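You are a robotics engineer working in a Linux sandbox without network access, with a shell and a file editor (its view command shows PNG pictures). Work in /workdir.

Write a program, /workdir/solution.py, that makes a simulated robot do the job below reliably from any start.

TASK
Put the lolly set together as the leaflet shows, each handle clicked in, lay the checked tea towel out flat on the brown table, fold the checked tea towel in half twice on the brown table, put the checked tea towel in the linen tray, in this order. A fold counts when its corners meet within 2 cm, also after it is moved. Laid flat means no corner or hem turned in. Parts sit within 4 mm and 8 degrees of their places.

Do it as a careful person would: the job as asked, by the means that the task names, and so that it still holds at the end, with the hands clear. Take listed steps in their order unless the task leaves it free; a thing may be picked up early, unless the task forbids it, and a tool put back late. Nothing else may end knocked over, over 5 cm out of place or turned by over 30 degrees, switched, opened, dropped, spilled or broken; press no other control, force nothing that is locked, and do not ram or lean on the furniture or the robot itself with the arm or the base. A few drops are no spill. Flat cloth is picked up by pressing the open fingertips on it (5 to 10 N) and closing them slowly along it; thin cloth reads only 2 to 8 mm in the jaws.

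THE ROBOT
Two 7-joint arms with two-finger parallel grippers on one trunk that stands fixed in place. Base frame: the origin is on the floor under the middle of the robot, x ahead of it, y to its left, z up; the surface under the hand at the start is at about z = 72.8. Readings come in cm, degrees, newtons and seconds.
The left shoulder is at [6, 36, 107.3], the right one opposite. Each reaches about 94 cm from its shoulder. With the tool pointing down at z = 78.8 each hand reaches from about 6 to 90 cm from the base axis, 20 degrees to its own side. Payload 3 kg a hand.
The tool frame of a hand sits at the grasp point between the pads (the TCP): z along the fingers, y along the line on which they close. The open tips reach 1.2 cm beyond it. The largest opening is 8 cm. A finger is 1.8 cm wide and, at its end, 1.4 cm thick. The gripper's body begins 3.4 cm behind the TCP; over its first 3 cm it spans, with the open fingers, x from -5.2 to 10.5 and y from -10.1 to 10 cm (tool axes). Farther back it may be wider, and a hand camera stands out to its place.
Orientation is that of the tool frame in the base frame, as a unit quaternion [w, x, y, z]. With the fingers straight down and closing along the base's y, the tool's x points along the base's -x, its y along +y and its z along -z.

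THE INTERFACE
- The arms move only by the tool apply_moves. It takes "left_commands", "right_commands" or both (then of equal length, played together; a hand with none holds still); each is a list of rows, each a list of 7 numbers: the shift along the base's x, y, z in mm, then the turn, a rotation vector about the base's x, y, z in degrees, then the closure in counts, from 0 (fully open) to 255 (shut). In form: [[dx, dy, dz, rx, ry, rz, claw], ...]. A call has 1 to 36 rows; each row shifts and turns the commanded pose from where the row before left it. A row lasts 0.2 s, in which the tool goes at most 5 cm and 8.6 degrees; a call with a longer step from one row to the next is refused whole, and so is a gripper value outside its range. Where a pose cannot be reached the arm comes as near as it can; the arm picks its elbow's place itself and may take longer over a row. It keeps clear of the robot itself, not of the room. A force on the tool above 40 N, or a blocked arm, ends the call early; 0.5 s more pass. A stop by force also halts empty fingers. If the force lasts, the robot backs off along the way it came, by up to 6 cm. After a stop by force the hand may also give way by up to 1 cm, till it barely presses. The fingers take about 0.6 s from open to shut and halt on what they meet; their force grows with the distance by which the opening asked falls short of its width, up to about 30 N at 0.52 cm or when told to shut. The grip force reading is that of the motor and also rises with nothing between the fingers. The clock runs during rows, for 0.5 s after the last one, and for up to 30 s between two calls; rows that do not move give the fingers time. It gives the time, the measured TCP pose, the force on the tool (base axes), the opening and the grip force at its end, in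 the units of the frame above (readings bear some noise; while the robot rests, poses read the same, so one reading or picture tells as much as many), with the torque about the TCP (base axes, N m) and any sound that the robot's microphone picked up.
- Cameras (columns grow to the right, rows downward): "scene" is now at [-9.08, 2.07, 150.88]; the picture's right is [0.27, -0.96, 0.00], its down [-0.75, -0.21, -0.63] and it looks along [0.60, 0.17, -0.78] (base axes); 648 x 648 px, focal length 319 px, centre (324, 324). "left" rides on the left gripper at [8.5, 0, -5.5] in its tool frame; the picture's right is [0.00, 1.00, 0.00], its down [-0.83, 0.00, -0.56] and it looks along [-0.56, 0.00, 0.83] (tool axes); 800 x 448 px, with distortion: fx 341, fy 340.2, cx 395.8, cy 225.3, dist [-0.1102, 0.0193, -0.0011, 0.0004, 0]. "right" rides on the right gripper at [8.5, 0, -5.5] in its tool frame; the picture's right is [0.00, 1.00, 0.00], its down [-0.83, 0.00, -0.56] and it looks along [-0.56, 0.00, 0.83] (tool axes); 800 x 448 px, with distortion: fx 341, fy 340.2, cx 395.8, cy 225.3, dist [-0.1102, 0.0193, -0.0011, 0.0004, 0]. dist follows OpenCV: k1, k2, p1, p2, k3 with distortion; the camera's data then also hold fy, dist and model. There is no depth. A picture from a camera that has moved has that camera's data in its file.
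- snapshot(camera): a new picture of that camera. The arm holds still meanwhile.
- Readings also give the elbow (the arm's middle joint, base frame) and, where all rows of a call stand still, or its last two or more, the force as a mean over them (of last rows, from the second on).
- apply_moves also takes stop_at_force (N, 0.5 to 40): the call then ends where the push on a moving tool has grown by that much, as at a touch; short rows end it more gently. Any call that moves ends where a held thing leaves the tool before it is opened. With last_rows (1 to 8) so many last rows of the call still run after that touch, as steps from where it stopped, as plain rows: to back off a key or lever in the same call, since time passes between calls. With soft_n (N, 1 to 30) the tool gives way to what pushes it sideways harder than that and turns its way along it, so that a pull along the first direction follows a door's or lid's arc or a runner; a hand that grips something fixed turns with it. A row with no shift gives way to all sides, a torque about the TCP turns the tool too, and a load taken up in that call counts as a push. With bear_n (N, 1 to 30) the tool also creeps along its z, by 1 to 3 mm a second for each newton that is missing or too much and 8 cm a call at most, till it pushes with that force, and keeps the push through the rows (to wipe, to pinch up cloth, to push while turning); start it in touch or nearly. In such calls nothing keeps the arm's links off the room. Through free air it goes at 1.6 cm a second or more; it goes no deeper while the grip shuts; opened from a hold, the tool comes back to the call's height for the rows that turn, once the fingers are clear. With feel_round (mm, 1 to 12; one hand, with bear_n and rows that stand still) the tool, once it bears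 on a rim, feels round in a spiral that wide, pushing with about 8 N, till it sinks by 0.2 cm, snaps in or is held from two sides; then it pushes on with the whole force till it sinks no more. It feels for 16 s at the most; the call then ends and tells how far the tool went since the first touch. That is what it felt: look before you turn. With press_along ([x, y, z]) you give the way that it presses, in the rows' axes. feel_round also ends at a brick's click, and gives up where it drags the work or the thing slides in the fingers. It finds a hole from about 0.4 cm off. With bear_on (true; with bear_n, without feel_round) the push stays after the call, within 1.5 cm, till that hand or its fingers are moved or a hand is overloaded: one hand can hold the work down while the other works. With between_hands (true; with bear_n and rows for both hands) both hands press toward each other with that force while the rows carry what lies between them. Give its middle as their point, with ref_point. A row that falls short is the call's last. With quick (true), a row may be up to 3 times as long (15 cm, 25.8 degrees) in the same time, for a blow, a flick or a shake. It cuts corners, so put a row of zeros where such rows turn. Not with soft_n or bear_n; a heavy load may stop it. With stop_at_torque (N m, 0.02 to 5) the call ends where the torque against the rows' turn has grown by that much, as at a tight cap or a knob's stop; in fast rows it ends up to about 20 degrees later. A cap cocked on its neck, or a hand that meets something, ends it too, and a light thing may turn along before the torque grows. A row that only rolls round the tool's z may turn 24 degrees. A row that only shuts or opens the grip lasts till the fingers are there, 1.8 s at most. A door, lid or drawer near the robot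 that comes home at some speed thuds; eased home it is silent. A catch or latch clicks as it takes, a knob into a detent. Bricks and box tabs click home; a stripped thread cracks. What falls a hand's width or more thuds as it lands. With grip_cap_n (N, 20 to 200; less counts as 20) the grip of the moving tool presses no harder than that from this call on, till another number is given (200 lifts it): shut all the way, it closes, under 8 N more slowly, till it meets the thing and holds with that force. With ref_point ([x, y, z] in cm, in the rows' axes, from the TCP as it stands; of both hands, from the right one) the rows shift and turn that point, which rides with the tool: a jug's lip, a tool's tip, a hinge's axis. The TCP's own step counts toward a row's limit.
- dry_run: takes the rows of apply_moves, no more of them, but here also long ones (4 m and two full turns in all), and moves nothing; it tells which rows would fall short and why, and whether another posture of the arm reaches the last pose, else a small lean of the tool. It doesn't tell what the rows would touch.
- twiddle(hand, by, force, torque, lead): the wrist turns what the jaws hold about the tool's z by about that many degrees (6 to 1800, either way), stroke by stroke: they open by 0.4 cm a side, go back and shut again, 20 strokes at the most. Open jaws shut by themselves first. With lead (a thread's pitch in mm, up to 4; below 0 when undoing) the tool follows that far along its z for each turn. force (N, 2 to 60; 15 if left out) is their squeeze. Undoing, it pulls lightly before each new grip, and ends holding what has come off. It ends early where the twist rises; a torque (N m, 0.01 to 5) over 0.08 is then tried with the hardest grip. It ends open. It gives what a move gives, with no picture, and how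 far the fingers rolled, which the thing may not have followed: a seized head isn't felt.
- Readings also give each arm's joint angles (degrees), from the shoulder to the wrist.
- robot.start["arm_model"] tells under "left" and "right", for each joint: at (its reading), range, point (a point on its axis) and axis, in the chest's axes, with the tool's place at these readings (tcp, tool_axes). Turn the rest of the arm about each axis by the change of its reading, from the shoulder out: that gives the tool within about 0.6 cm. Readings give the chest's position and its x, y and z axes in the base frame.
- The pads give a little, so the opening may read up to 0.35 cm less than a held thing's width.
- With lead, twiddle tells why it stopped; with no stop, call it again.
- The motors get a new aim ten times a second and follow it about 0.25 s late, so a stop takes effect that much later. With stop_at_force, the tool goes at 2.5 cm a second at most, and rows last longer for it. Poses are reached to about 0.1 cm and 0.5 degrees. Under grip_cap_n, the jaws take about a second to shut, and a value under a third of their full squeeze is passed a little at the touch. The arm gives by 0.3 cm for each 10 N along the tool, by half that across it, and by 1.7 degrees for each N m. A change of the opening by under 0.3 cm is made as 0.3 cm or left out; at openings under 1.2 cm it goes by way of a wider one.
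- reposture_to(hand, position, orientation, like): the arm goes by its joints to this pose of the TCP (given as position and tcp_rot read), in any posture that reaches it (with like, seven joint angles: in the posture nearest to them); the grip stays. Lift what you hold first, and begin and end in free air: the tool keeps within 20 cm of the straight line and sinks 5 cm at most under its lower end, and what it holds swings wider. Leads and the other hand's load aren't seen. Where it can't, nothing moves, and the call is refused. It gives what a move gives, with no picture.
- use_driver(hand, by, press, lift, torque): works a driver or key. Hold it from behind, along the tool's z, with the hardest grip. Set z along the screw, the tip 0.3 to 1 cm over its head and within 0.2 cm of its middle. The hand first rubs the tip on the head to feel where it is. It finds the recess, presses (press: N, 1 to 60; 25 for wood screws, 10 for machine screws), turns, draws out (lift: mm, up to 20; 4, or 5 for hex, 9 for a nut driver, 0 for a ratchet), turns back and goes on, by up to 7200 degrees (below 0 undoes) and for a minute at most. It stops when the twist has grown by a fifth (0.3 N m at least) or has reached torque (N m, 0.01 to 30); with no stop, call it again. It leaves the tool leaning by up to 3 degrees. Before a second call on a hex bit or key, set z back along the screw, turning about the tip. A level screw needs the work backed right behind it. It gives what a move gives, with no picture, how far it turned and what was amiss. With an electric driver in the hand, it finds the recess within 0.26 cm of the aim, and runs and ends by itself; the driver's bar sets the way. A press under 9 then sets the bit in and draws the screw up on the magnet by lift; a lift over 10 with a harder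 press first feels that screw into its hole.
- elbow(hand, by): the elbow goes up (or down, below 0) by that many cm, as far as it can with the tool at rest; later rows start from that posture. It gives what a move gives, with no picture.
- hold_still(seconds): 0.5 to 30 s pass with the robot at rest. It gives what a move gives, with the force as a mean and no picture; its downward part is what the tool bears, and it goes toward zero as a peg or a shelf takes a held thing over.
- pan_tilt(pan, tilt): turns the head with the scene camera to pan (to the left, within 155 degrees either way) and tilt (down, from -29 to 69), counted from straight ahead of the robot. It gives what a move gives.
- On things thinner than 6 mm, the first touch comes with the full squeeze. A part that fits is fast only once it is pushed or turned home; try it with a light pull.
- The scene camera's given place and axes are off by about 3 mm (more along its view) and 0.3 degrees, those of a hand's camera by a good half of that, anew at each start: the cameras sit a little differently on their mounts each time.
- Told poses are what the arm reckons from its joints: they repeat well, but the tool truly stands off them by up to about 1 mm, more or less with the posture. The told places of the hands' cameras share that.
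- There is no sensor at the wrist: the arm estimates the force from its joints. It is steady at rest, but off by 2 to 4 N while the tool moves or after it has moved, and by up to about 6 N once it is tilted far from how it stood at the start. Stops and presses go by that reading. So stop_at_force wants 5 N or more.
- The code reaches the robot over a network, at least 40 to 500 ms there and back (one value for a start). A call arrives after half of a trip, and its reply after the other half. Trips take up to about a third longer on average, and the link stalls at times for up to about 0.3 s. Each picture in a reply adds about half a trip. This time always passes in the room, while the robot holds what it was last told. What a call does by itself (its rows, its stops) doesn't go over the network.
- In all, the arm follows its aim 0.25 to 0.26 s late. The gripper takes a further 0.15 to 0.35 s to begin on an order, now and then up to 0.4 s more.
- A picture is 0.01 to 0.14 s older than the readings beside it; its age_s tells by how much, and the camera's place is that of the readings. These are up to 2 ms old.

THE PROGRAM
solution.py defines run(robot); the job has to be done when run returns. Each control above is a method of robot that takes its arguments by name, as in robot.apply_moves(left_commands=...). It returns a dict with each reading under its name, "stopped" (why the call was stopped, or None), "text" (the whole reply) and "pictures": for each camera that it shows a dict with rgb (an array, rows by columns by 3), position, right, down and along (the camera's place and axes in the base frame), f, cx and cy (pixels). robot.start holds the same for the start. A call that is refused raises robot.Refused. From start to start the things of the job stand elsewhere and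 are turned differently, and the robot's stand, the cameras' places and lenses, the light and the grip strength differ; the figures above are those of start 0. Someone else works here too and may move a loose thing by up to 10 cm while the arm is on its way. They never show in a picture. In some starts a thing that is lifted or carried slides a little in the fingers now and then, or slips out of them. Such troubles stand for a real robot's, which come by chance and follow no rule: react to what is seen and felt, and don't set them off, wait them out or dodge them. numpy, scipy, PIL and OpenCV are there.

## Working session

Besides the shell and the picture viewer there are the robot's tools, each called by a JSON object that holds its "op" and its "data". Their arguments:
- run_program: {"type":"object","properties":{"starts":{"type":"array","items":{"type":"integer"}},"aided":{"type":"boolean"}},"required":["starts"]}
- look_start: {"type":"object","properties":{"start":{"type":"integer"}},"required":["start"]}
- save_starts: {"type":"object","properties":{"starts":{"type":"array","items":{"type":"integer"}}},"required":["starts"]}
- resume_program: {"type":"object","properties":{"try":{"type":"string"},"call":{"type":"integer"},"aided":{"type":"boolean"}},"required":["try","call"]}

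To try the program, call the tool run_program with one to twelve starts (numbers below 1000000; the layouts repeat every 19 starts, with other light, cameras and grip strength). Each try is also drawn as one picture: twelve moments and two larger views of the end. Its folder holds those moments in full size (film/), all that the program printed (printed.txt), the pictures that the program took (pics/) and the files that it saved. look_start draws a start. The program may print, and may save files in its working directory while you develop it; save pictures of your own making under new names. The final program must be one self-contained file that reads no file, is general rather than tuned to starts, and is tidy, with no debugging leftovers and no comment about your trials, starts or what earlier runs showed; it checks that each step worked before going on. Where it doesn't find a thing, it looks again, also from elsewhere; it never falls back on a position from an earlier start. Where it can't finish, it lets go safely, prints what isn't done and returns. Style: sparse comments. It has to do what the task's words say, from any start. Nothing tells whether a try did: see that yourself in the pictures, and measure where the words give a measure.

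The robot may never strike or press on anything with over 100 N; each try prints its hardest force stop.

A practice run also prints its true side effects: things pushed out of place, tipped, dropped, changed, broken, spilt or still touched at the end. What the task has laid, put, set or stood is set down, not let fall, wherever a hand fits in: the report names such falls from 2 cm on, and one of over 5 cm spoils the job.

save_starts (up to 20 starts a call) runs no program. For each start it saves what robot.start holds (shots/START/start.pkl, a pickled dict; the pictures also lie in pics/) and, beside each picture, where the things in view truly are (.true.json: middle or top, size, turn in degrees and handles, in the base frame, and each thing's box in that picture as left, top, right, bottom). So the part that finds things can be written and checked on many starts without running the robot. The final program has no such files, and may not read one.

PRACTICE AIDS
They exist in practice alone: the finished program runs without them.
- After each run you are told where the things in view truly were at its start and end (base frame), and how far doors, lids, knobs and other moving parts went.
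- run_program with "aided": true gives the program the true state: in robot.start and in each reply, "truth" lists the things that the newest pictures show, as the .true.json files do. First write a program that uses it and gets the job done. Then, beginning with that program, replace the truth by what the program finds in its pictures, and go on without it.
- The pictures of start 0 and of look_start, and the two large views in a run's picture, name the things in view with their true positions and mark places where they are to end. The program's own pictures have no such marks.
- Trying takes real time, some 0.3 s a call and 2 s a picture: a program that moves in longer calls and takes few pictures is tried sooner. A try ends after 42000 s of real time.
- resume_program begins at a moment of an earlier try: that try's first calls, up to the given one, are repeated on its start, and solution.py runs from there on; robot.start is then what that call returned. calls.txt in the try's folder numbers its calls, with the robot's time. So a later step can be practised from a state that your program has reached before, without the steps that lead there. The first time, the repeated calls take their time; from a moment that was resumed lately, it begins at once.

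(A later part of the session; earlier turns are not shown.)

View /workdir/dev/a.png

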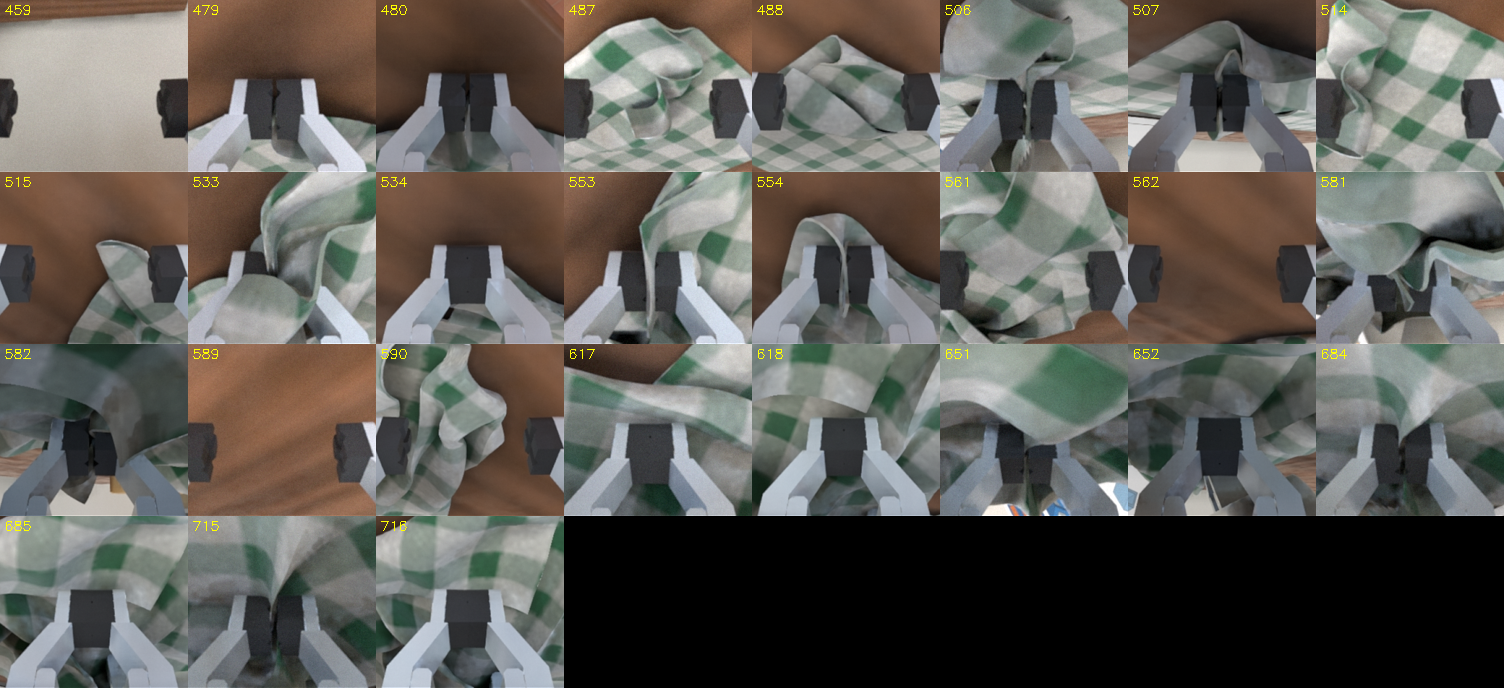

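```bash
cd /workdir && ls && ls src dev && wc -l src/*.py && cat src/32_towel.py
```

```text
dev
pics
runs
shots
solution.py
src
start0
dev:
a.png
b.png
build.sh
col.pkl
ctx.py
e.py
ed.py
fake.py
hm.py
l.sh
lay.pkl
lib.py
m1.py
m10.py
m11.py
m12.py
m13.py
m14.py
m15.py
m2.py
m3.py
m4.py
m5.py
m6.py
m7.py
m8.py
m9.py
mont.py
par.sh
tools.py
v.py
w1.py
w2.py
w3.py
w4.py
x1.py
x2.py
x3.py
x4.py
x5.py
x6.py
x7.py
x8.py
x9.py
xt.py
z.py
zh.sh
zz.sh

src:
00_core.py
01_dev.py
05_rig.py
10_vision.py
12_models.py
14_fit.py
16_world.py
18_room.py
20_grasps.py
22_lolly.py
30_cloth.py
32_towel.py
34_fold.py
90_run.py
95_dev.py
   272 src/00_core.py
    37 src/01_dev.py
   137 src/05_rig.py
   169 src/10_vision.py
    75 src/12_models.py
    90 src/14_fit.py
   206 src/16_world.py
   290 src/18_room.py
    85 src/20_grasps.py
   438 src/22_lolly.py
    76 src/30_cloth.py
   250 src/32_towel.py
    55 src/34_fold.py
    13 src/90_run.py
     7 src/95_dev.py
  2200 total
# ---------------------------------------------------------------- handling the towel

class Towel:
    """Moves of the hands on the towel, about a clear site on the table."""

    TURNS, ROLL_ROOM = (0, 180), 80

    def __init__(self, room):
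        self.room, self.rig = room, room.rig
        self.site = room.towel_site()[0]
        self.edge = -(inverse(room.table.pose) @ self.site)[0, 3]
        self.centre = float(np.clip(-self.site[1, 3], -8, 8))
        self.held = {}

    def at(self, ahead, left, height=0.0):
        return apply(self.site, [ahead, left, height])

    def way(self, ahead, left):
        return self.site[:3, :3] @ unit([ahead, left, 0])

    def overview(self):
        self.room.park()
        self.rig.turn_head(bearing(self.at(9, 0)), 50)
        picture = self.rig.look("scene")
        self.room.heap = find_heap(picture, self.room.table)
        return Outline(self.room, picture)

    def close_view(self, hand, target, yaw, distance=24):
        pictures = self.room.look_at(hand, target + 0.2 * distance * heading(yaw), distance, [yaw], lean=-18)
        if not pictures:
            raise Failure(f"the {hand} camera cannot be brought over the towel")
        return Outline(self.room, pictures[0])

    def pinch_plan(self, hand, spot, ridge, width):
        """Cost, pose and joints for fingers that stand on the table on both sides of a spot."""
        room, rig, options = self.room, self.rig, []
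        for turn, lean in itertools.product(self.TURNS, (0, 12, -12, 24, -24, 35, -35)):
            tool = backed(down(spot, bearing(ridge) + turn, lean), TIP)
            options.append((abs(lean) / 40, shifted(tool, (room.z - fingers(tool, width)[0].lowest) * Z)))
        joints, slack = rig.arms[hand].solve([tool for _, tool in options])
        slack = np.minimum(slack, rig.arms[hand].solve([shifted(tool, 6 * Z) for _, tool in options], joints)[1])
        points, best = room.obstacles(), (np.inf, None, None)
        for (cost, tool), q, spare in zip(options, joints, slack):
            cost += max(20 - spare, 0) / 20 + max(self.ROLL_ROOM - rig.arms[hand].roll_room(q), 0) / 50 if spare > 4 else np.inf
            if cost < best[0]:
                free = min(clearance(hand_parts(tool, width), points), room.arm_room(hand, q, points),
                           room.room_between({hand: q, OTHER[hand]: rig.joints(OTHER[hand])}) - 1)
                best = min(best, (cost + tightness(free, 1.0), tool, q), key=lambda plan: plan[0])
        return best

    def pinch(self, hand, spot, ridge, width):
        room, rig = self.room, self.rig
        _, tool, joints = self.pinch_plan(hand, spot, ridge, width)
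        if tool is None:
            raise Failure(f"the {hand} hand cannot get at the towel")
        rig.asked[hand] = width
        room.travel({hand: shifted(tool, 5 * Z)}, {hand: joints})
        rig.move(hand, shifted(tool, 0.8 * Z), speed=0.5, settle=0, stop_at_force=7)
        rig.probe(hand, shifted(tool, -0.6 * Z), 0.16, 6)
        touched = rig.place(hand)[2] - tool[2, 3]  #D
        rows = [rig.row(hand)] * 2
        for rig.asked[hand] in np.linspace(width, 0, int(width / 0.5) + 2):
            rows.append(rig.row(hand))
        if rig.send({hand: rows + rows[-1:] * 2}, bear_n=5, press_along=[0, 0, -1]):
            log("   SPIKE", rig.state["stopped"][:80], len(rows))  #D
            rig.grip(hand, 0.0)
        rig.move(hand, shifted(rig.pose(hand), 0.8 * Z))
        log("pinch", hand, spot, round(width, 1), "touch", round(touched, 2), "lean", round(angle_between(tool[:3, 2], -Z)), rig.opening(hand), rig.state[hand + "_finger_force"])  #D
        self.held[hand] = 180.0 * (tool[:3, 0] @ ridge > 0)
        self.check_holds()

    def take_corner(self, hand, tip, inward, within=5.0):
        for depth in (1.6, 2.0, 2.6):
            _, tool, _ = self.pinch_plan(hand, tip + depth * inward, inward, 6.0)
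            outline = self.close_view(hand, tip, bearing(inward if tool is None else -tool[:3, 0]), 18 + within)
            corner = outline.corner_like(tip, inward, within)
            tell(self.rig, f"corner {corner.tip} {bearing(corner.inward):.0f} angle {corner.angle:.0f} expected {tip}")  #D
            spot, width = outline.span(corner, depth)
            try:
                self.pinch(hand, spot, corner.inward, min(width + 1.2, OPEN))
                return corner
            except Failure:
                tip, inward = corner.tip, corner.inward
                self.room.go({hand: self.room.raised(self.rig.pose(hand), 7)})
        raise Failure(f"the {hand} hand gets no hold of the towel")

    def check_holds(self):
        lost = [hand for hand in self.held if self.rig.opening(hand) < 0.06]
        for hand in lost:
            del self.held[hand]
        if lost:
            raise Failure(f"the towel is not in the {lost[0]} hand")

    def poses(self, hand, way):
        """Tool poses for points of the fingertips, each given with the way that the pinched ridge is to point."""
        joints, poses = self.rig.joints(hand), []
        for point, ridge, *lean in way:
            pose, joints = self.room.ease(hand, down(point, bearing(ridge) + self.held[hand]), joints, *lean)
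            poses.append(pose)
        return poses

    def carry(self, ways, speed=3.0, smooth=6, **options):
        goals = {hand: self.poses(hand, way) for hand, way in ways.items()}
        stopped = self.rig.move_both(goals, speed=speed, smooth=smooth, **options)
        self.check_holds()
        if not (stopped and options):
            self.room.check(stopped, {})
            self.room.go({hand: poses[-1] for hand, poses in goals.items() if not self.rig.is_at(hand, poses[-1])})

    def release(self, hands, width=6.0):
        self.rig.grip(hands, width, wait=3)
        for hand in list(hands):
            self.held.pop(hand, None)
        self.room.go({hand: shifted(backed(self.rig.pose(hand), 2), 4 * Z) for hand in hands}, speed=1.5)

    def set_down(self):
        """Lets the held corners go and presses the creases of the pinch out of them."""
        spots = {h: self.tips(h) for h in self.held}
        self.release(spots, 5.0)
        true(self, "released", "left"); self.rig.look("right")  #D
        for hand, spot in spots.items():
            self.pat(hand, spot)
            true(self, "patted", hand)  #D

    def pat(self, hand, spot):
        rig = self.rig
        rig.asked[hand] = 1.3
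        tool = shifted(rig.pose(hand), at_height(spot, self.room.z) - self.tips(hand))
        rig.move(hand, [shifted(tool, 3.5 * Z), shifted(tool, 1.6 * Z)], speed=0.5, settle=0)
        rig.probe(hand, shifted(tool, -0.4 * Z), 0.2, 7)
        rig.move(hand, shifted(tool, 5 * Z), speed=1.5)

    def tips(self, hand):
        return backed(self.rig.pose(hand), -TIP)[:3, 3]


class Spreading(Towel):
    """Lets gravity find the corners, then lays the towel down by one long edge."""

    def spread(self):
        for relays in itertools.count():
            outline = self.overview()
            pose, length, width, dents = outline.sheet()
            tell(self.rig, f"SHEET {outline.area / 1750:.2f} {length:.1f} {width:.1f} corners {dents[:, 0]} hems {dents[:, 4:-4].max(1)} at {apply(inverse(self.site), pose[:3, 3])} {gap(pose, self.site)[1]:.0f}")  #D
            if min(length - LONG, width - SHORT) > -1.5 and dents.max() < 1.8 and outline.area > 0.93 * LONG * SHORT:
                return pose
            if relays == 4:
                raise Failure("the towel does not come to lie flat")
            if relays:  #D
                return  #D
            self.unfold(outline)

    def near_edge(self, outline):
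        """The left and the right corner of a long edge that lies toward the robot, or None."""
        for left, right in itertools.permutations(outline.corners(118), 2):
            across = left.tip - right.tip
            ahead = unit(np.cross(across, Z))
            if (-6 < norm(across) - LONG < 2 and angle_between(across, self.way(0, 1)) < 35
                    and angle_between(left.inward, ahead - unit(across)) < 25 and angle_between(right.inward, ahead + unit(across)) < 25):
                return left, right
        return None

    def unfold(self, outline):
        hand = self.take_any(outline)
        for _ in range(7):
            length = self.take_lowest(hand)
            hand = OTHER[hand]
            for _ in range(2 * (length > DIAGONAL - 8)):
                if self.stretch() < DIAGONAL - 7:
                    break
                top, corner = self.show_flap()
                if corner:
                    self.release([top])
                    self.take_corner(top, corner.tip, corner.inward)
                    return self.lay_down()
        raise Failure("the towel does not come open")

    def take_any(self, outline):
        plans = [(self.pinch_plan(hand, c.tip + 2 * c.inward, c.inward, OPEN)[0] + abs(c.angle - 80) / 60, hand, c)
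                 for c in outline.corners(150) for hand in HANDS]
        _, hand, corner = min(plans, key=lambda plan: plan[0])
        self.take_corner(hand, corner.tip, corner.inward, 7.0)
        return hand

    def take_lowest(self, hand):
        """Hangs the towel from one hand, trails its lowest corner on the table and takes that with the other.

        Returns how long the towel hung down.
        """
        other, side = OTHER[hand], SIDE[hand]
        inward = self.way(0, -side)
        if other in self.held:
            self.carry({h: [(self.at(0, self.centre + 14 * SIDE[h], 20 if h == hand else 10), self.way(0, -SIDE[h]))] for h in HANDS})
            self.release([other])
        self.room.park([other])
        feet = [self.at(0, self.centre + side * left) for left in range(-14, 12, 2)]
        foot = next((f for f in feet if self.rig.arms[hand].span(f) < 80), feet[-1])
        self.carry({hand: [(at_height(self.rig.place(hand), self.room.z + 36), inward), (foot + (DIAGONAL + 3) * Z, inward)]})
        length = self.hanging_length(hand)
        tell(self.rig, f"hang {length:.1f} {self.rig.place(hand)}")  #D
        self.carry({hand: [(foot - way * inward + max(length + height, 14) * Z, inward)
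                           for way, height in ((0, 1), (28, -13), (42, -24))]}, speed=2.2)
        rim = Outline(self.room, self.rig.look("scene")).points
        self.take_corner(other, rim[np.argmax(rim @ inward)], -inward, 8.0)
        return length

    def hanging_length(self, hand):
        picture, top = self.rig.look("scene"), self.rig.place(hand)
        try:
            rim = Outline(self.room, picture).points
        except Failure:
            return DIAGONAL / 2
        heights = picture.on_plane(picture.project(rim), top, unit(at_height(top - picture.eye, 0)))[:, 2]
        return float(np.clip(top[2] - TIP - heights.min(), DIAGONAL / 2, DIAGONAL - 1))

    def diagonal(self, *stops):
        return {h: [(self.at(ahead, self.centre / 2 + SIDE[h] * half, height), self.way(0, -SIDE[h])) for ahead, half, height in stops]
                for h in HANDS}

    def stretch(self):
        """Pulls the towel taut between the hands; returns their distance."""
        self.carry(self.diagonal((0, 19, 28), (13, 21, 37)))
        self.carry(self.diagonal((13, DIAGONAL / 2 - 2.5, 35)), stop_at_force=9)
        log("stretch", norm(self.rig.place("left") - self.rig.place("right")), self.rig.force("left"), self.rig.force("right"), self.rig.state["stopped"])  #D
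        return norm(self.rig.place("left") - self.rig.place("right"))

    def show_flap(self):
        """Trails the free corners of the diagonally held towel on the table; returns the upper one and the hand next to it."""
        self.carry(self.diagonal((11, 27, 29), (-1, 27, 23), (self.edge + 5, 27, 9), (self.edge + 4, 25, 5)), speed=2.0)
        outline = Outline(self.room, self.rig.look("scene"))
        slant = wrap(outline.weave(self.at(self.edge + 13, self.centre / 2), 5) - bearing(self.way(1, 0)), 90)
        top = "left" if slant < 0 else "right"
        tell(self.rig, f"flaps {slant:.0f} " + " ".join(f"{apply(inverse(self.site), c.tip)[:2] - [self.edge, self.centre / 2]}{c.angle:.0f}" for c in outline.corners()))  #D
        expected = self.at(self.edge + 29, self.centre / 2 + 10.5 * SIDE[top])
        return top, next((c for c in outline.corners(110) if norm(c.tip - expected) < 9 and c.angle > 70
                          and angle_between(c.inward, self.way(-1, 0)) < 45), None)

    def long_edge(self, toward, *stops):
        return {h: [(self.at(ahead, SIDE[h] * (LONG / 2 - slack), height), self.way(-toward, -SIDE[h])) for ahead, slack, height in stops]
                for h in HANDS}

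    def lay_down(self):
        """Draws the towel, held by a long edge, over the table's rim onto the site."""
        self.carry(self.long_edge(1, (-3, 5, 28), (self.edge + 3, 3.5, SHORT + 4)))
        self.carry(self.long_edge(1, (self.edge + 3, 1.6, SHORT + 3)), stop_at_force=9)
        self.carry(self.long_edge(1, (self.edge - 5, 1.6, SHORT + 3), (self.edge - 5, 1.6, SHORT - 8)), speed=1.5)
        tell(self.rig, f"sheet {self.rig.force('left')} {self.rig.force('right')}", "scene")  #D
        self.carry(self.long_edge(1, (11, 1.6, 5), (SHORT / 2 - 1.2, 1.6, 0.6)), speed=2.0, smooth=4)
        self.release(HANDS)
```

```bash
cd /workdir && cat src/34_fold.py && cat src/30_cloth.py
```

```text
class Folding(Towel):
    """Folds by hanging the towel from one side, drawing its lower half onto the table and laying the upper half back over it."""

    TURNS, ROLL_ROOM = (0,), 20

    def fold(self, sheet, width, drop):
        side, apart = self.take_side(sheet, width, drop)
        middle = float(np.clip(-SIDE[side] * 8 - self.at(self.edge, 0)[1], (width - LONG) / 2 + 3, (LONG - width) / 2 - 3))
        hem, half = self.edge + 6, apart / 2 - 0.1

        def abreast(*stops):
            return {h: [(self.at(ahead, middle + SIDE[h] * half, height), self.way(1, -SIDE[h])) for ahead, height in stops] for h in HANDS}

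        self.lift_round(self.at(self.edge + 15, middle, drop + 1))
        self.carry(abreast((self.edge - 4, drop + 1), (self.edge - 4, drop - 6)), speed=1.5)
        true(self, "rim")  #D
        self.carry(abreast((hem + 0.67 * drop, 0.43 * drop)), speed=2.0, smooth=4)
        true(self, "far")  #D
        self.carry(abreast((hem + 0.5 * drop, 0.4 * drop), (hem + 8, 5.5)), speed=1.6, smooth=4)
        inward = {h: self.way(1, -SIDE[h]) for h in HANDS}
        below = {h: self.at(hem, middle + SIDE[h] * width / 2) for h in HANDS}
        for ahead, height, within in ((2.5, 2.2, 6), (0, 0.9, 2.5)):
            below = {h: Outline(self.room, self.rig.look(h)).corner_like(below[h], inward[h], within).tip for h in HANDS}
            true(self, f"below {[apply(inverse(self.site), below[h])[:2] for h in HANDS]}".replace("array", ""), None)  #D
            goals = {h: at_height(below[h] + 1.5 * inward[h] + 0.8 * np.cross(inward[h], Z), self.room.z + height) for h in HANDS}
            excess = max(norm(goals["left"] - goals["right"]) / 2 - half - 0.3, 0)
            self.carry({h: [(goals[h] + self.site[:3, :3] @ [ahead, -SIDE[h] * excess, 0], inward[h])] for h in HANDS}, speed=0.8, smooth=2)
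        true(self, "down")  #D
        self.set_down()
        return frame(self.at(hem + drop / 4, middle), self.site[:3, :3])

    def take_side(self, sheet, width, drop):
        """Takes both corners of the left or the right side; the hand of that side takes the far one."""
        side = min(HANDS, key=lambda s: abs(apply(sheet, [-width / 2, SIDE[s] * drop / 2, 0])[1]))
        hand, ahead, across = OTHER[side], sheet[:3, 0], -SIDE[side] * sheet[:3, 1]
        near, far = (sheet[:3, 3] - drop / 2 * across + end * width / 2 * ahead for end in (-1, 1))
        near = self.take_corner(hand, near, unit(across + ahead)).tip
        used = (self.tips(hand) - near) @ ahead
        far = far - np.clip(self.rig.arms[side].span(far) - 64, 0, 12) * unit(ahead - 0.25 * across)
        turn = rot(Z, 22 * SIDE[side])
        self.carry({hand: [(far - (width - 2) * turn @ ahead + 5 * Z, turn @ (across + ahead), 40)]}, speed=1.5)
        true(self, "aside")  #D
        corner = self.take_corner(side, far, unit(across - ahead), 7.0)
        return side, width - used - 0.7 * (self.tips(side) - corner.tip) @ corner.inward

    def lift_round(self, top):
        """Lifts the held side, turning it until it faces the robot."""
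        across, middle = (self.tips("left") - self.tips("right")) / 2, (self.tips("left") + self.tips("right")) / 2
        turn = wrap(bearing(self.way(0, 1)) - bearing(across))
        self.carry({h: [(middle + share * (top - middle) + SIDE[h] * rot(Z, turn * share) @ at_height(across, 0),
                         rot(Z, turn * (share - 1)) @ self.way(1, -SIDE[h]), 50 * (1 - share) * (SIDE[h] * turn < 0))
                        for share in (0.3, 0.65, 1.0)]
                    for h in HANDS}, speed=2.0, turn=5.0)
# ---------------------------------------------------------------- seeing the towel

class Corner:
    def __init__(self, tip, inward, angle):
        self.tip, self.inward, self.angle = tip, inward, angle


class Outline:
    """The towel's rim as a picture shows it on the table, anticlockwise in even steps."""

    STEP = 0.25

    def __init__(self, room, picture, height=0.2):
        self.plan = plan = Plan(room.table.pose, (-1, 66), (-62, 62), 0.2)
        points = plan.points + height * Z
        pixels = picture.project(points)
        seen = picture.inside(pixels, 2) & (picture.depth(points) > 0)
        seen &= sample(room.hidden(picture).astype(np.uint8), pixels, cv2.INTER_NEAREST) == 0
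        stripes = sample(colour_map(picture, "check"), pixels)
        cloth = morph(seen & (np.maximum(sample(colour_map(picture, "cloth"), pixels), stripes) > 0.5), cv2.MORPH_OPEN, 1)
        self.mask = ndimage.binary_fill_holes(largest(cloth, stripes + 0.01))
        self.area = float(self.mask.sum() * plan.cell ** 2)
        if self.area < 15 or stripes[self.mask].mean() < 0.02:
            raise Failure("the towel is not to be seen")
        self.shade = np.log(sample(picture.rgb[..., 0], pixels) + 8.0, dtype=np.float32)
        self.middle = plan.points[self.mask].mean(0)
        rim = cv2.findContours(self.mask.astype(np.uint8), cv2.RETR_EXTERNAL, cv2.CHAIN_APPROX_NONE)[0][0][::-1, 0]
        rim = ndimage.gaussian_filter1d(rim.astype(float), 1.0, axis=0, mode="wrap")
        way = np.concatenate([[0], np.cumsum(norm(np.diff(rim, axis=0)))]) * plan.cell
        rim = np.column_stack([np.interp(np.arange(0, way[-1], self.STEP), way, c) for c in rim.T])
        self.points = plan.place(rim)
        self.sure = sample(ndimage.binary_erosion(seen, iterations=3).astype(np.uint8), rim, cv2.INTER_NEAREST) > 0

    def covers(self, points):
        return sample(self.mask.astype(np.uint8), self.plan.cells(points), cv2.INTER_NEAREST) > 0

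    def corners(self, blunt=130):
        """The tips of the rim, with the way into the cloth and the angle between the edges."""
        reach = int(5 / self.STEP)
        ahead, behind = (unit(sum(np.roll(self.points, -side * k, 0) - self.points for k in range(2, reach, 2)))
                         for side in (1, -1))
        angles = np.degrees(np.arctan2(np.cross(ahead, behind)[:, 2], (ahead * behind).sum(1))) % 360
        tips = (angles == ndimage.minimum_filter1d(angles, reach, mode="wrap")) & (angles < blunt)
        tips &= ndimage.minimum_filter1d(self.sure, reach + 1, mode="wrap")
        return [Corner(self.points[k], rot(Z, angles[k] / 2) @ ahead[k], angles[k]) for k in np.flatnonzero(tips)]

    def weave(self, spot, radius):
        """The direction of the stripes round a spot, as a bearing between -45 and 45."""
        near = (norm(self.plan.points - spot) < radius) & morph(self.mask, cv2.MORPH_ERODE, 4)
        rows, columns = (ndimage.gaussian_filter(self.shade, 1.3, order)[near] for order in ((1, 0), (0, 1)))
        slopes = columns + 1j * rows
        return wrap(np.degrees(np.angle((slopes ** 4 / (np.abs(slopes) ** 2 + 1e-9)).sum())) / 4 + bearing(self.plan.origin[:3, 0]), 90)

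    def sheet(self):
        """Frame and size of the least rectangle round the towel, and how far the rim stays behind it at the most."""
        middle, turn, length, width = rectangle(self.points)
        pose = frame(middle, rot(Z, wrap(turn - 90, 180)))
        corners = apply(pose, np.sign(CORNERS) * [width / 2, length / 2, 0])
        sides = np.linspace(corners, np.roll(corners, -1, 0), 40, axis=1)
        return pose, length, width, cKDTree(self.points).query(sides)[0]

    def corner_like(self, tip, inward, within):
        """The corner that best matches the expected one."""
        near = [c for c in self.corners(150) if norm(c.tip - tip) < within and angle_between(c.inward, inward) < 75]
        if not near:
            raise Failure("a corner of the towel is not where it should be")
        return min(near, key=lambda c: (c.tip - tip) @ inward + 0.5 * norm(c.tip - tip) + max(c.angle - 95, 0) / 15)

    def span(self, corner, depth):
        """Middle and width of the cloth across a corner, as far in as fingers at that depth reach."""
        across, steps = np.cross(Z, corner.inward), np.arange(-4, 4.01, 0.2)
        lines = corner.tip + np.linspace(0, depth + 0.9, 8)[:, None, None] * corner.inward + steps[:, None] * across
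        covered = np.append(steps[self.covers(lines).any(0)], 0.0)
        return corner.tip + depth * corner.inward + across * (covered.min() + covered.max()) / 2, np.ptp(covered)
```

```bash
cd /workdir && cat src/00_core.py src/01_dev.py src/05_rig.py src/90_run.py src/95_dev.py
```

```text
"""Assembles the lolly set, then spreads the tea towel, folds it twice and lays it in the tray.

Lengths are in cm and angles in degrees; poses are 4x4 matrices in the base frame.
"""
import itertools

import cv2
import numpy as np
from scipy import ndimage, optimize
from scipy.spatial import ConvexHull, cKDTree
from scipy.spatial.transform import Rotation

HANDS = ("left", "right")
OTHER = {"left": "right", "right": "left"}
SIDE = {"left": 1.0, "right": -1.0}
X, Y, Z = np.eye(3)
OPEN = 8.0
TIP = 1.2
ARM_RADIUS = 7.0


class Failure(Exception):
    """A step did not work."""


# ---------------------------------------------------------------- geometry

def unit(v):
    v = np.asarray(v, float)
    return v / np.maximum(np.linalg.norm(v, axis=-1, keepdims=True), 1e-12)


def norm(v):
    return np.linalg.norm(v, axis=-1)


def heading(degrees):
    return np.array([np.cos(np.radians(degrees)), np.sin(np.radians(degrees)), 0.0])


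def bearing(v):
    return float(np.degrees(np.arctan2(v[1], v[0])))


def wrap(degrees, period=360.0):
    return (degrees + period / 2) % period - period / 2


def angle_between(a, b):
    return float(np.degrees(np.arccos(np.clip(unit(a) @ unit(b), -1, 1))))


def at_height(p, z):
    return np.array([p[0], p[1], z], float)


def rot(axis, degrees):
    return cv2.Rodrigues(unit(axis) * np.radians(degrees))[0]


def rotvec(R):
    return Rotation.from_matrix(R).as_rotvec(degrees=True)


def frame(p=(0, 0, 0), R=None):
    T = np.eye(4)
    T[:3, 3] = p
    if R is not None:
        T[:3, :3] = R
    return T


def inverse(T):
    return frame(-T[:3, :3].T @ T[:3, 3], T[:3, :3].T)


def apply(T, points):
    return np.asarray(points, float) @ T[:3, :3].T + T[:3, 3]


def shifted(T, by):
    return frame(T[:3, 3] + by, T[:3, :3])


def backed(T, by):
    return shifted(T, -by * T[:3, 2])


def twist(v):
    """Small motion from three shifts and a rotation vector."""
    return frame(v[:3], cv2.Rodrigues(np.radians(np.asarray(v[3:6], float)))[0])


def aim(p, along, x_side):
    """Frame at p whose z points along `along`, with its x toward `x_side`."""
    z = unit(along)
    y = unit(np.cross(z, x_side))
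    return frame(p, np.column_stack([np.cross(y, z), y, z]))


def down(p, yaw=0.0, lean=0.0):
    """Tool pointing down with its camera at the back of `yaw`; `lean` swings the tips forward."""
    ahead = heading(yaw)
    c, s = np.cos(np.radians(lean)), np.sin(np.radians(lean))
    return aim(p, s * ahead - c * Z, -c * ahead - s * Z)


def gap(A, B):
    return float(norm(A[:3, 3] - B[:3, 3])), float(norm(rotvec(A[:3, :3] @ B[:3, :3].T)))


def blend(A, B, share):
    turn = rotvec(B[:3, :3] @ A[:3, :3].T) * share
    return frame(A[:3, 3] + share * (B[:3, 3] - A[:3, 3]), cv2.Rodrigues(np.radians(turn))[0] @ A[:3, :3])


# ---------------------------------------------------------------- pictures

class Picture:
    def __init__(self, data, camera):
        self.rgb = np.ascontiguousarray(data["rgb"])
        self.camera, self.tool, self.opening = camera, None, OPEN
        self.told = aim(data["position"], data["along"], data["right"])
        self.pose = self.told
        self.focal = np.array([data["f"], data.get("fy", data["f"])], float)
        self.centre = np.array([data["cx"], data["cy"]], float) - 0.5
        self.dist = np.array(data.get("dist", np.zeros(5)), float)
        self.height, self.width = self.rgb.shape[:2]
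        self.cache = {}

    @property
    def eye(self):
        return self.pose[:3, 3]

    def _distort(self, n):
        k1, k2, p1, p2, _ = self.dist
        x, y = n[..., 0], n[..., 1]
        r2 = np.minimum(x * x + y * y, 4.0)
        gain = 1 + k1 * r2 + k2 * r2 * r2
        return np.stack([x * gain + 2 * p1 * x * y + p2 * (r2 + 2 * x * x),
                         y * gain + p1 * (r2 + 2 * y * y) + 2 * p2 * x * y], -1)

    def depth(self, points):
        return (np.asarray(points, float) - self.eye) @ self.pose[:3, 2]

    def project(self, points):
        local = (np.asarray(points, float) - self.eye) @ self.pose[:3, :3]
        flat = np.clip(local[..., :2] / np.maximum(local[..., 2:], 1e-3), -12, 12)
        return self._distort(flat) * self.focal + self.centre

    def rays(self, pixels):
        seen = (np.asarray(pixels, float) - self.centre) / self.focal
        n = seen.copy()
        for _ in range(12 if self.dist.any() else 0):
            n += seen - self._distort(n)
        return unit(np.concatenate([n, np.ones_like(n[..., :1])], -1) @ self.pose[:3, :3].T)

    def on_plane(self, pixels, point, normal=Z):
        rays = self.rays(pixels)
        return self.eye + rays * (((point - self.eye) @ normal) / (rays @ normal))[..., None]

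    def on_level(self, pixels, z):
        return self.on_plane(pixels, z * Z)

    def inside(self, pixels, margin=0):
        u, v = pixels[..., 0], pixels[..., 1]
        return (u >= margin) & (v >= margin) & (u <= self.width - 1 - margin) & (v <= self.height - 1 - margin)


def sample(image, pixels, mode=cv2.INTER_LINEAR):
    pixels = np.asarray(pixels, np.float32)
    grid = pixels if pixels.ndim == 3 else pixels.reshape(1, -1, 2)
    return cv2.remap(image, grid, None, mode).reshape(pixels.shape[:-1] + image.shape[2:])


def triangulate(eyes, rays):
    """The point nearest to all rays, and its greatest distance from one."""
    across = [np.eye(3) - np.outer(r, r) for r in rays]
    point = np.linalg.lstsq(sum(across), sum(a @ e for a, e in zip(across, eyes)), rcond=None)[0]
    return point, max(norm(a @ (point - e)) for a, e in zip(across, eyes))


# ---------------------------------------------------------------- arms

class Arm:
    """Kinematics of one arm, for choosing poses and postures that it reaches with ease."""

    def __init__(self, start, hand):
        model = start["arm_model"][hand]
        chest = frame(start["chest position"], np.array(start["chest axes"]).T)
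        self.zero = np.array(model["at"], float)
        self.low, self.high = np.array(model["range"], float).T
        self.points = apply(chest, model["point"])
        self.axes = unit(np.array(model["axis"]) @ chest[:3, :3].T)
        self.tool = read_pose(start, hand)
        self.shoulder = self.points[0]
        self.rest = self.zero * [0, 0, 0, 1, 0, 1, 0]
        self.skews = np.array([np.cross(np.eye(3), a) for a in self.axes])

    def forward(self, joints):
        turns = np.radians(np.atleast_2d(joints) - self.zero)
        R, p = np.tile(np.eye(3), (len(turns), 1, 1)), np.zeros((len(turns), 3))
        points, axes = [], []
        for turn, point, axis, K in zip(turns.T[..., None, None], self.points, self.axes, self.skews):
            points.append(R @ point + p)
            axes.append(R @ axis)
            R = R @ (np.eye(3) + np.sin(turn) * K + (1 - np.cos(turn)) * (K @ K))
            p = points[-1] - R @ point
        return R @ self.tool[:3, 3] + p, R @ self.tool[:3, :3], np.stack(points, 1), np.stack(axes, 1)

    def tool_at(self, joints):
        p, R, _, _ = self.forward(joints)
        return frame(p[0], R[0])

    def balls(self, joints):
        """Centres of balls of ARM_RADIUS that cover the arm down to the wrist."""
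        _, tool, points, axes = self.forward(joints)
        shoulder, elbow, wrist, flange = (points[:, k] for k in (1, 3, 5, 6))
        lines = ((shoulder, elbow, 4), (elbow, wrist, 6), (wrist - 3 * axes[:, 5], wrist + 3 * axes[:, 5], 2),
                 (flange - 12 * tool[..., 2], flange - 8 * tool[..., 2], 2))
        return np.concatenate([np.linspace(a, b, n, axis=1) for a, b, n in lines], 1)

    def span(self, points):
        return norm((points - self.shoulder)[..., :2])

    def roll_room(self, joints):
        return min(joints[6] - self.low[6], self.high[6] - joints[6])

    def path(self, first, last, start, goal, shares):
        """Poses from `start` to `goal` while the joints turn evenly from `first` to `last`."""
        poses = [frame(p, R) for p, R in zip(*self.forward(first + shares[:, None] * (last - first))[:2])]
        errors = inverse(poses[0]) @ start, inverse(poses[-1]) @ goal
        return [pose @ blend(*errors, share) for pose, share in zip(poses, shares)]

    def solve(self, poses, seed=None, rounds=40):
        """Joint angles for each pose and their distance from the limits (below 0: out of reach)."""
        poses = np.asarray(poses).reshape(-1, 4, 4)
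        if seed is None:
            q = np.tile(self.rest, (len(poses), 1))
            out = poses[:, :3, 3] - self.shoulder
            q[:, 0] = np.degrees(np.arctan2(out[:, 1], out[:, 0])) * np.sign(self.axes[0, 2])
            _, R, _, axes = self.forward(q)
            quat = Rotation.from_matrix(poses[:, :3, :3] @ R.transpose(0, 2, 1)).as_quat()
            roll = 2 * np.degrees(np.arctan2((quat[:, :3] * axes[:, 6]).sum(1), quat[:, 3]))
            middle = (self.low[6] + self.high[6]) / 2
            q[:, 6] = middle + wrap(roll - middle)
        else:
            q = np.broadcast_to(seed, (len(poses), 7)).astype(float)
        for k in range(rounds + 1):
            p, R, points, axes = self.forward(q)
            turn = Rotation.from_matrix(poses[:, :3, :3] @ R.transpose(0, 2, 1)).as_rotvec()
            error = np.hstack([(poses[:, :3, 3] - p) / 40, turn])
            if k == rounds:
                break
            J = np.concatenate([np.cross(axes, p[:, None] - points) / 40, axes], 2).transpose(0, 2, 1)
            ease = (self.rest - q) * [0, 0, 0.3, 0, 0.03, 0, 0]
            ease += 0.5 * (np.maximum(self.low + 25 - q, 0) - np.maximum(q - self.high + 25, 0))
            ease = np.radians(ease)[..., None] * (k < rounds - 6)
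            step = ease + J.transpose(0, 2, 1) @ np.linalg.solve(
                J @ J.transpose(0, 2, 1) + 0.002 * np.eye(6), error[..., None] - J @ ease)
            step = np.degrees(step[..., 0])
            q = np.clip(q + step / np.maximum(np.abs(step).max(1, keepdims=True) / 20, 1), self.low, self.high)
        slack = np.minimum(q - self.low, self.high - q)
        slack[:, 3] = np.minimum(slack[:, 3], q[:, 3] - 30)
        return q, np.where(norm(error) < 0.004, slack.min(1), -1.0 - 100 * norm(error))


def read_pose(reply, hand):
    w, x, y, z = reply[hand + "_tcp_rot"]
    return frame(reply[hand + "_position"], Rotation.from_quat([x, y, z, w]).as_matrix())


import time, pickle  #D
np.set_printoptions(precision=2, suppress=True, linewidth=220)  #D
T0, CALLS, LOGFILE = time.time(), [0, 0.0], [None]  #D
def log(*a):  #D
    print(f"[{CALLS[0]} {CALLS[1]:.0f}s {time.time() - T0:.0f}r]", *(np.round(x, 2) if isinstance(x, float) or isinstance(x, tuple) and all(isinstance(y, float) for y in x) else x for x in a), file=LOGFILE[0], flush=True)  #D
PICS = [0]  #D
def note(kind, **k):  #D
    pickle.dump(dict(k, kind=kind, pic=PICS[0], call=CALLS[0]), open("notes.pkl", "ab"))  #D
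def extra(rig):  #D
    return " | ".join(l for l in rig.state["text"].split("\n") if not l.startswith(("left_", "right_", "chest", "head", "clock")) and "joints allow" not in l)  #D
class Spy:  #D
    def __init__(self, robot):  #D
        self.robot, self.start, self.Refused, self.truth = robot, robot.start, robot.Refused, []  #D
        LOGFILE[0] = open("log.txt", "w")  #D
    def __getattr__(self, name):  #D
        def call(**k):  #D
            CALLS[0] += 1  #D
            r = getattr(self.robot, name)(**k)  #D
            CALLS[1] = r.get("clock", CALLS[1]) or CALLS[1]  #D
            if name == "snapshot":  #D
                PICS[0] += 1  #D
                self.truth = r.get("truth") or []  #D
            return r  #D
        return call  #D
def dump(room, name, **more):  #D
    t = lambda x: None if x is None else (x.shape.name, x.pose)  #D
    pickle.dump(dict({k: t(getattr(room, k)) for k in ("table", "tray", "leaflet", "stand", "block")}, loose=[t(x) for x in room.loose], seated={k: t(x) for k, x in room.seated.items()}, heap=room.heap, errors=room.rig.mount_errors, mounts=room.rig.mounts, start={k: v for k, v in room.rig.robot.start.items() if k not in ('pictures', 'text', 'truth')}, **more), open(name, "wb"))  #D
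def tell(rig, text, camera=None):  #D
    camera and rig.look(camera)  #D
    t = [t for t in rig.robot.truth if t["name"] == "checked tea towel"]  #D
    log(text, *(("| true", " ".join("%.1f,%.1f,%.1f" % tuple(c) for c in t[0]["own_corners"]), t[0]["lies_open"]) if t else ()))  #D
    return np.array(t[0]["own_corners"]) if t else None  #D
def true(S, tag, cam="scene"):  #D
    cam and S.rig.look(cam); t = [t for t in S.rig.robot.truth if t["name"] == "checked tea towel"]  #D
    c = np.array(t[0]["own_corners"]) if t else np.zeros((0, 3))  #D
    log(tag, " ".join("%.1f,%.1f,%.1f" % tuple(p) for p in apply(inverse(S.site), c)), t and t[0]["lies_open"], "tcp", *(np.round(apply(inverse(S.site), backed(S.rig.pose(h), -TIP)[:3, 3]), 1) for h in HANDS if h in S.held))  #D
    return np.array([at_height(p, S.room.z) for p in c])  #D
class Rig:
    """The robot, driven by absolute poses."""

    def __init__(self, robot):
        self.robot = robot
        self.state = robot.start
        self.arms = {h: Arm(robot.start, h) for h in HANDS}
        self.asked = {h: OPEN for h in HANDS}
        self.mounts = {h: inverse(self.pose(h)) @ self.shoot(h).told for h in HANDS}
        self.mount_errors = {h: np.eye(4) for h in HANDS}

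    def pose(self, hand):
        return read_pose(self.state, hand)

    def place(self, hand):
        return np.array(self.state[hand + "_position"], float)

    def opening(self, hand):
        return float(self.state[hand + "_gripper_width"])

    def force(self, hand):
        return np.array(self.state[hand + "_wrist_force"], float)

    def heard(self, *sounds):
        return any(line.startswith("heard") and sound in line for line in self.state["text"].splitlines() for sound in sounds)

    def joints(self, hand):
        return np.array(self.state[hand + "_joint angles"], float)

    def shoot(self, camera):
        return Picture(self.robot.snapshot(camera=camera)["pictures"][camera], camera)

    def look(self, camera):
        picture = self.shoot(camera)
        if camera in HANDS:
            picture.tool, picture.opening = picture.told @ inverse(self.mounts[camera]), self.opening(camera)
            picture.pose = picture.told @ self.mount_errors[camera]
        return picture

    def row(self, hand, shift=(0, 0, 0), turn=(0, 0, 0)):
        claw = float(np.clip(255 * (1 - self.asked[hand] / OPEN), 0, 255))
        return [*(10.0 * float(s) for s in shift), *map(float, turn), claw]

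    def send(self, rows, **options):
        self.state = self.robot.apply_moves(**{h + "_commands": r for h, r in rows.items()}, **options)
        return self.state["stopped"]

    def play(self, tracks, **options):
        """Runs through one pose a row for each hand; returns why it stopped early, or None."""
        count = len(next(iter(tracks.values())))
        for first in range(0, count, 36):
            rows = {}
            for hand, track in tracks.items():
                now, rows[hand] = self.pose(hand), []
                for goal in track[first:first + 36]:
                    shift, turn = goal[:3, 3] - now[:3, 3], rotvec(goal[:3, :3] @ now[:3, :3].T)
                    share = 1 / max(1, norm(shift) / 4.95, norm(turn) / 8.55)
                    rows[hand].append(self.row(hand, shift * share, turn * share))
                    now = blend(now, goal, share)
            stopped = self.send(rows, **options)
            if stopped:
                return stopped
        return None

    def move_both(self, goals, speed=4.0, turn=8.0, settle=1, smooth=1, **options):
        """Straight moves through each hand's list of poses, in step with each other, averaged over `smooth` rows."""
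        ways = {h: [self.pose(h)] + (g if isinstance(g, list) else [g]) for h, g in goals.items()}
        tracks = {h: [] for h in ways}
        for leg in range(len(next(iter(ways.values()))) - 1):
            spans = np.array([gap(way[leg], way[leg + 1]) for way in ways.values()])
            count = max(1, int(np.ceil((spans / [speed, turn]).max())))
            for hand, way in ways.items():
                tracks[hand] += [blend(way[leg], way[leg + 1], (k + 1) / count) for k in range(count)]
        for hand, way in ways.items():
            track = np.array(way[:1] * (smooth - 1) + tracks[hand] + way[-1:] * (settle + smooth - 1))
            tracks[hand] = [frame(track[k - smooth:k, :3, 3].mean(0), track[k - 1, :3, :3]) for k in range(smooth, len(track) + 1)]
        return self.play(tracks, **options)

    def move(self, hand, goal, **options):
        return self.move_both({hand: goal}, **options)

    def probe(self, hand, goal, speed, force):
        """Moves toward the goal until something stops the hand twice at one place; tells whether it did."""
        for _ in range(6):
            before = self.place(hand)
            if not self.move(hand, goal, speed=speed, stop_at_force=force):
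                return False
            if norm(self.place(hand) - before) < 0.15:
                break
            speed = min(speed, 0.16)
        return True

    def swing(self, ways, speed):
        """Follows each hand's poses, slowly where it sinks near the table, and ends in the posture of its last joints."""
        steps = np.array([[(*gap(a, b), (a[2, 3] - b[2, 3]) * (b[2, 3] < TABLE_HEIGHT + 16)) for a, b in zip(poses, poses[1:])]
                          for poses, _ in ways.values()])
        rows = np.concatenate([[0], np.cumsum((steps / [speed, 8.2, 1.5]).max((0, 2)) + 1e-6)])
        marks = np.interp(np.linspace(0, rows[-1], int(rows[-1]) + 2)[1:-1], rows, np.arange(len(rows)))
        stopped = self.play({h: [blend(*poses[int(m):int(m) + 2], m % 1) for m in marks] + [poses[-1]] * 2
                             for h, (poses, _) in ways.items()})
        for hand, (poses, joints) in ways.items():
            drift = np.diff(self.arms[hand].balls([self.joints(hand), joints[-1]]), axis=0)[0]
            if not stopped and (norm(drift).max() > 9 or not self.is_at(hand, poses[-1])):
                if self.place(hand)[2] > TABLE_HEIGHT + 20:
                    self.reposture(hand, poses[-1], joints[-1])
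                elif drift[3, 2] > 1:
                    self.state = self.robot.elbow(hand=hand, by=float(drift[3, 2]))
                    log("  elbow", hand, drift[3], np.diff(self.arms[hand].balls([self.joints(hand), joints[-1]]), axis=0)[0][3], gap(self.pose(hand), poses[-1]))  #D
        return stopped

    def is_at(self, hand, goal, within=0.5):
        shift, turn = gap(self.pose(hand), goal)
        return shift < within and turn < 6 * within

    def reposture(self, hand, goal, joints):
        x, y, z, w = Rotation.from_matrix(goal[:3, :3]).as_quat().tolist()
        try:
            self.state = self.robot.reposture_to(hand=hand, position=goal[:3, 3].tolist(),
                                                 orientation=[w, x, y, z], like=joints.tolist())
        except self.robot.Refused:
            if not self.is_at(hand, goal):
                raise Failure(f"the {hand} arm finds no way to its goal") from None

    def grip(self, hands, width, wait=1, **options):
        hands = [hands] if isinstance(hands, str) else list(hands)
        for hand in hands:
            self.asked[hand] = width
        self.send({h: [self.row(h)] * (1 + wait) for h in hands}, **options)
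        return self.opening(hands[0])

    def rest(self, seconds=0.5):
        self.state = self.robot.hold_still(seconds=seconds)

    def turn_head(self, pan, tilt):
        self.state = self.robot.pan_tilt(pan=float(pan), tilt=float(tilt))


def run(robot):
    robot = Spy(robot)  #D
    room = Room(Rig(robot))
    room.go({h: shifted(room.rig.pose(h), [-4, 0, 10]) for h in HANDS})
    room.park()
    room.calibrate_cameras()
    room.find_furniture()
    try:
        Assembly(room).run()
    except Failure as trouble:
        print("Not done:", trouble)
    room.park()
    dump(room, f'room{CALLS[0]}.pkl')  #D


_run = run  #D
def run(robot):  #D
    import traceback  #D
    try: _run(robot)  #D
    except Exception as e: log(traceback.format_exc()); print("EXC", repr(e)[:80])  #D
```

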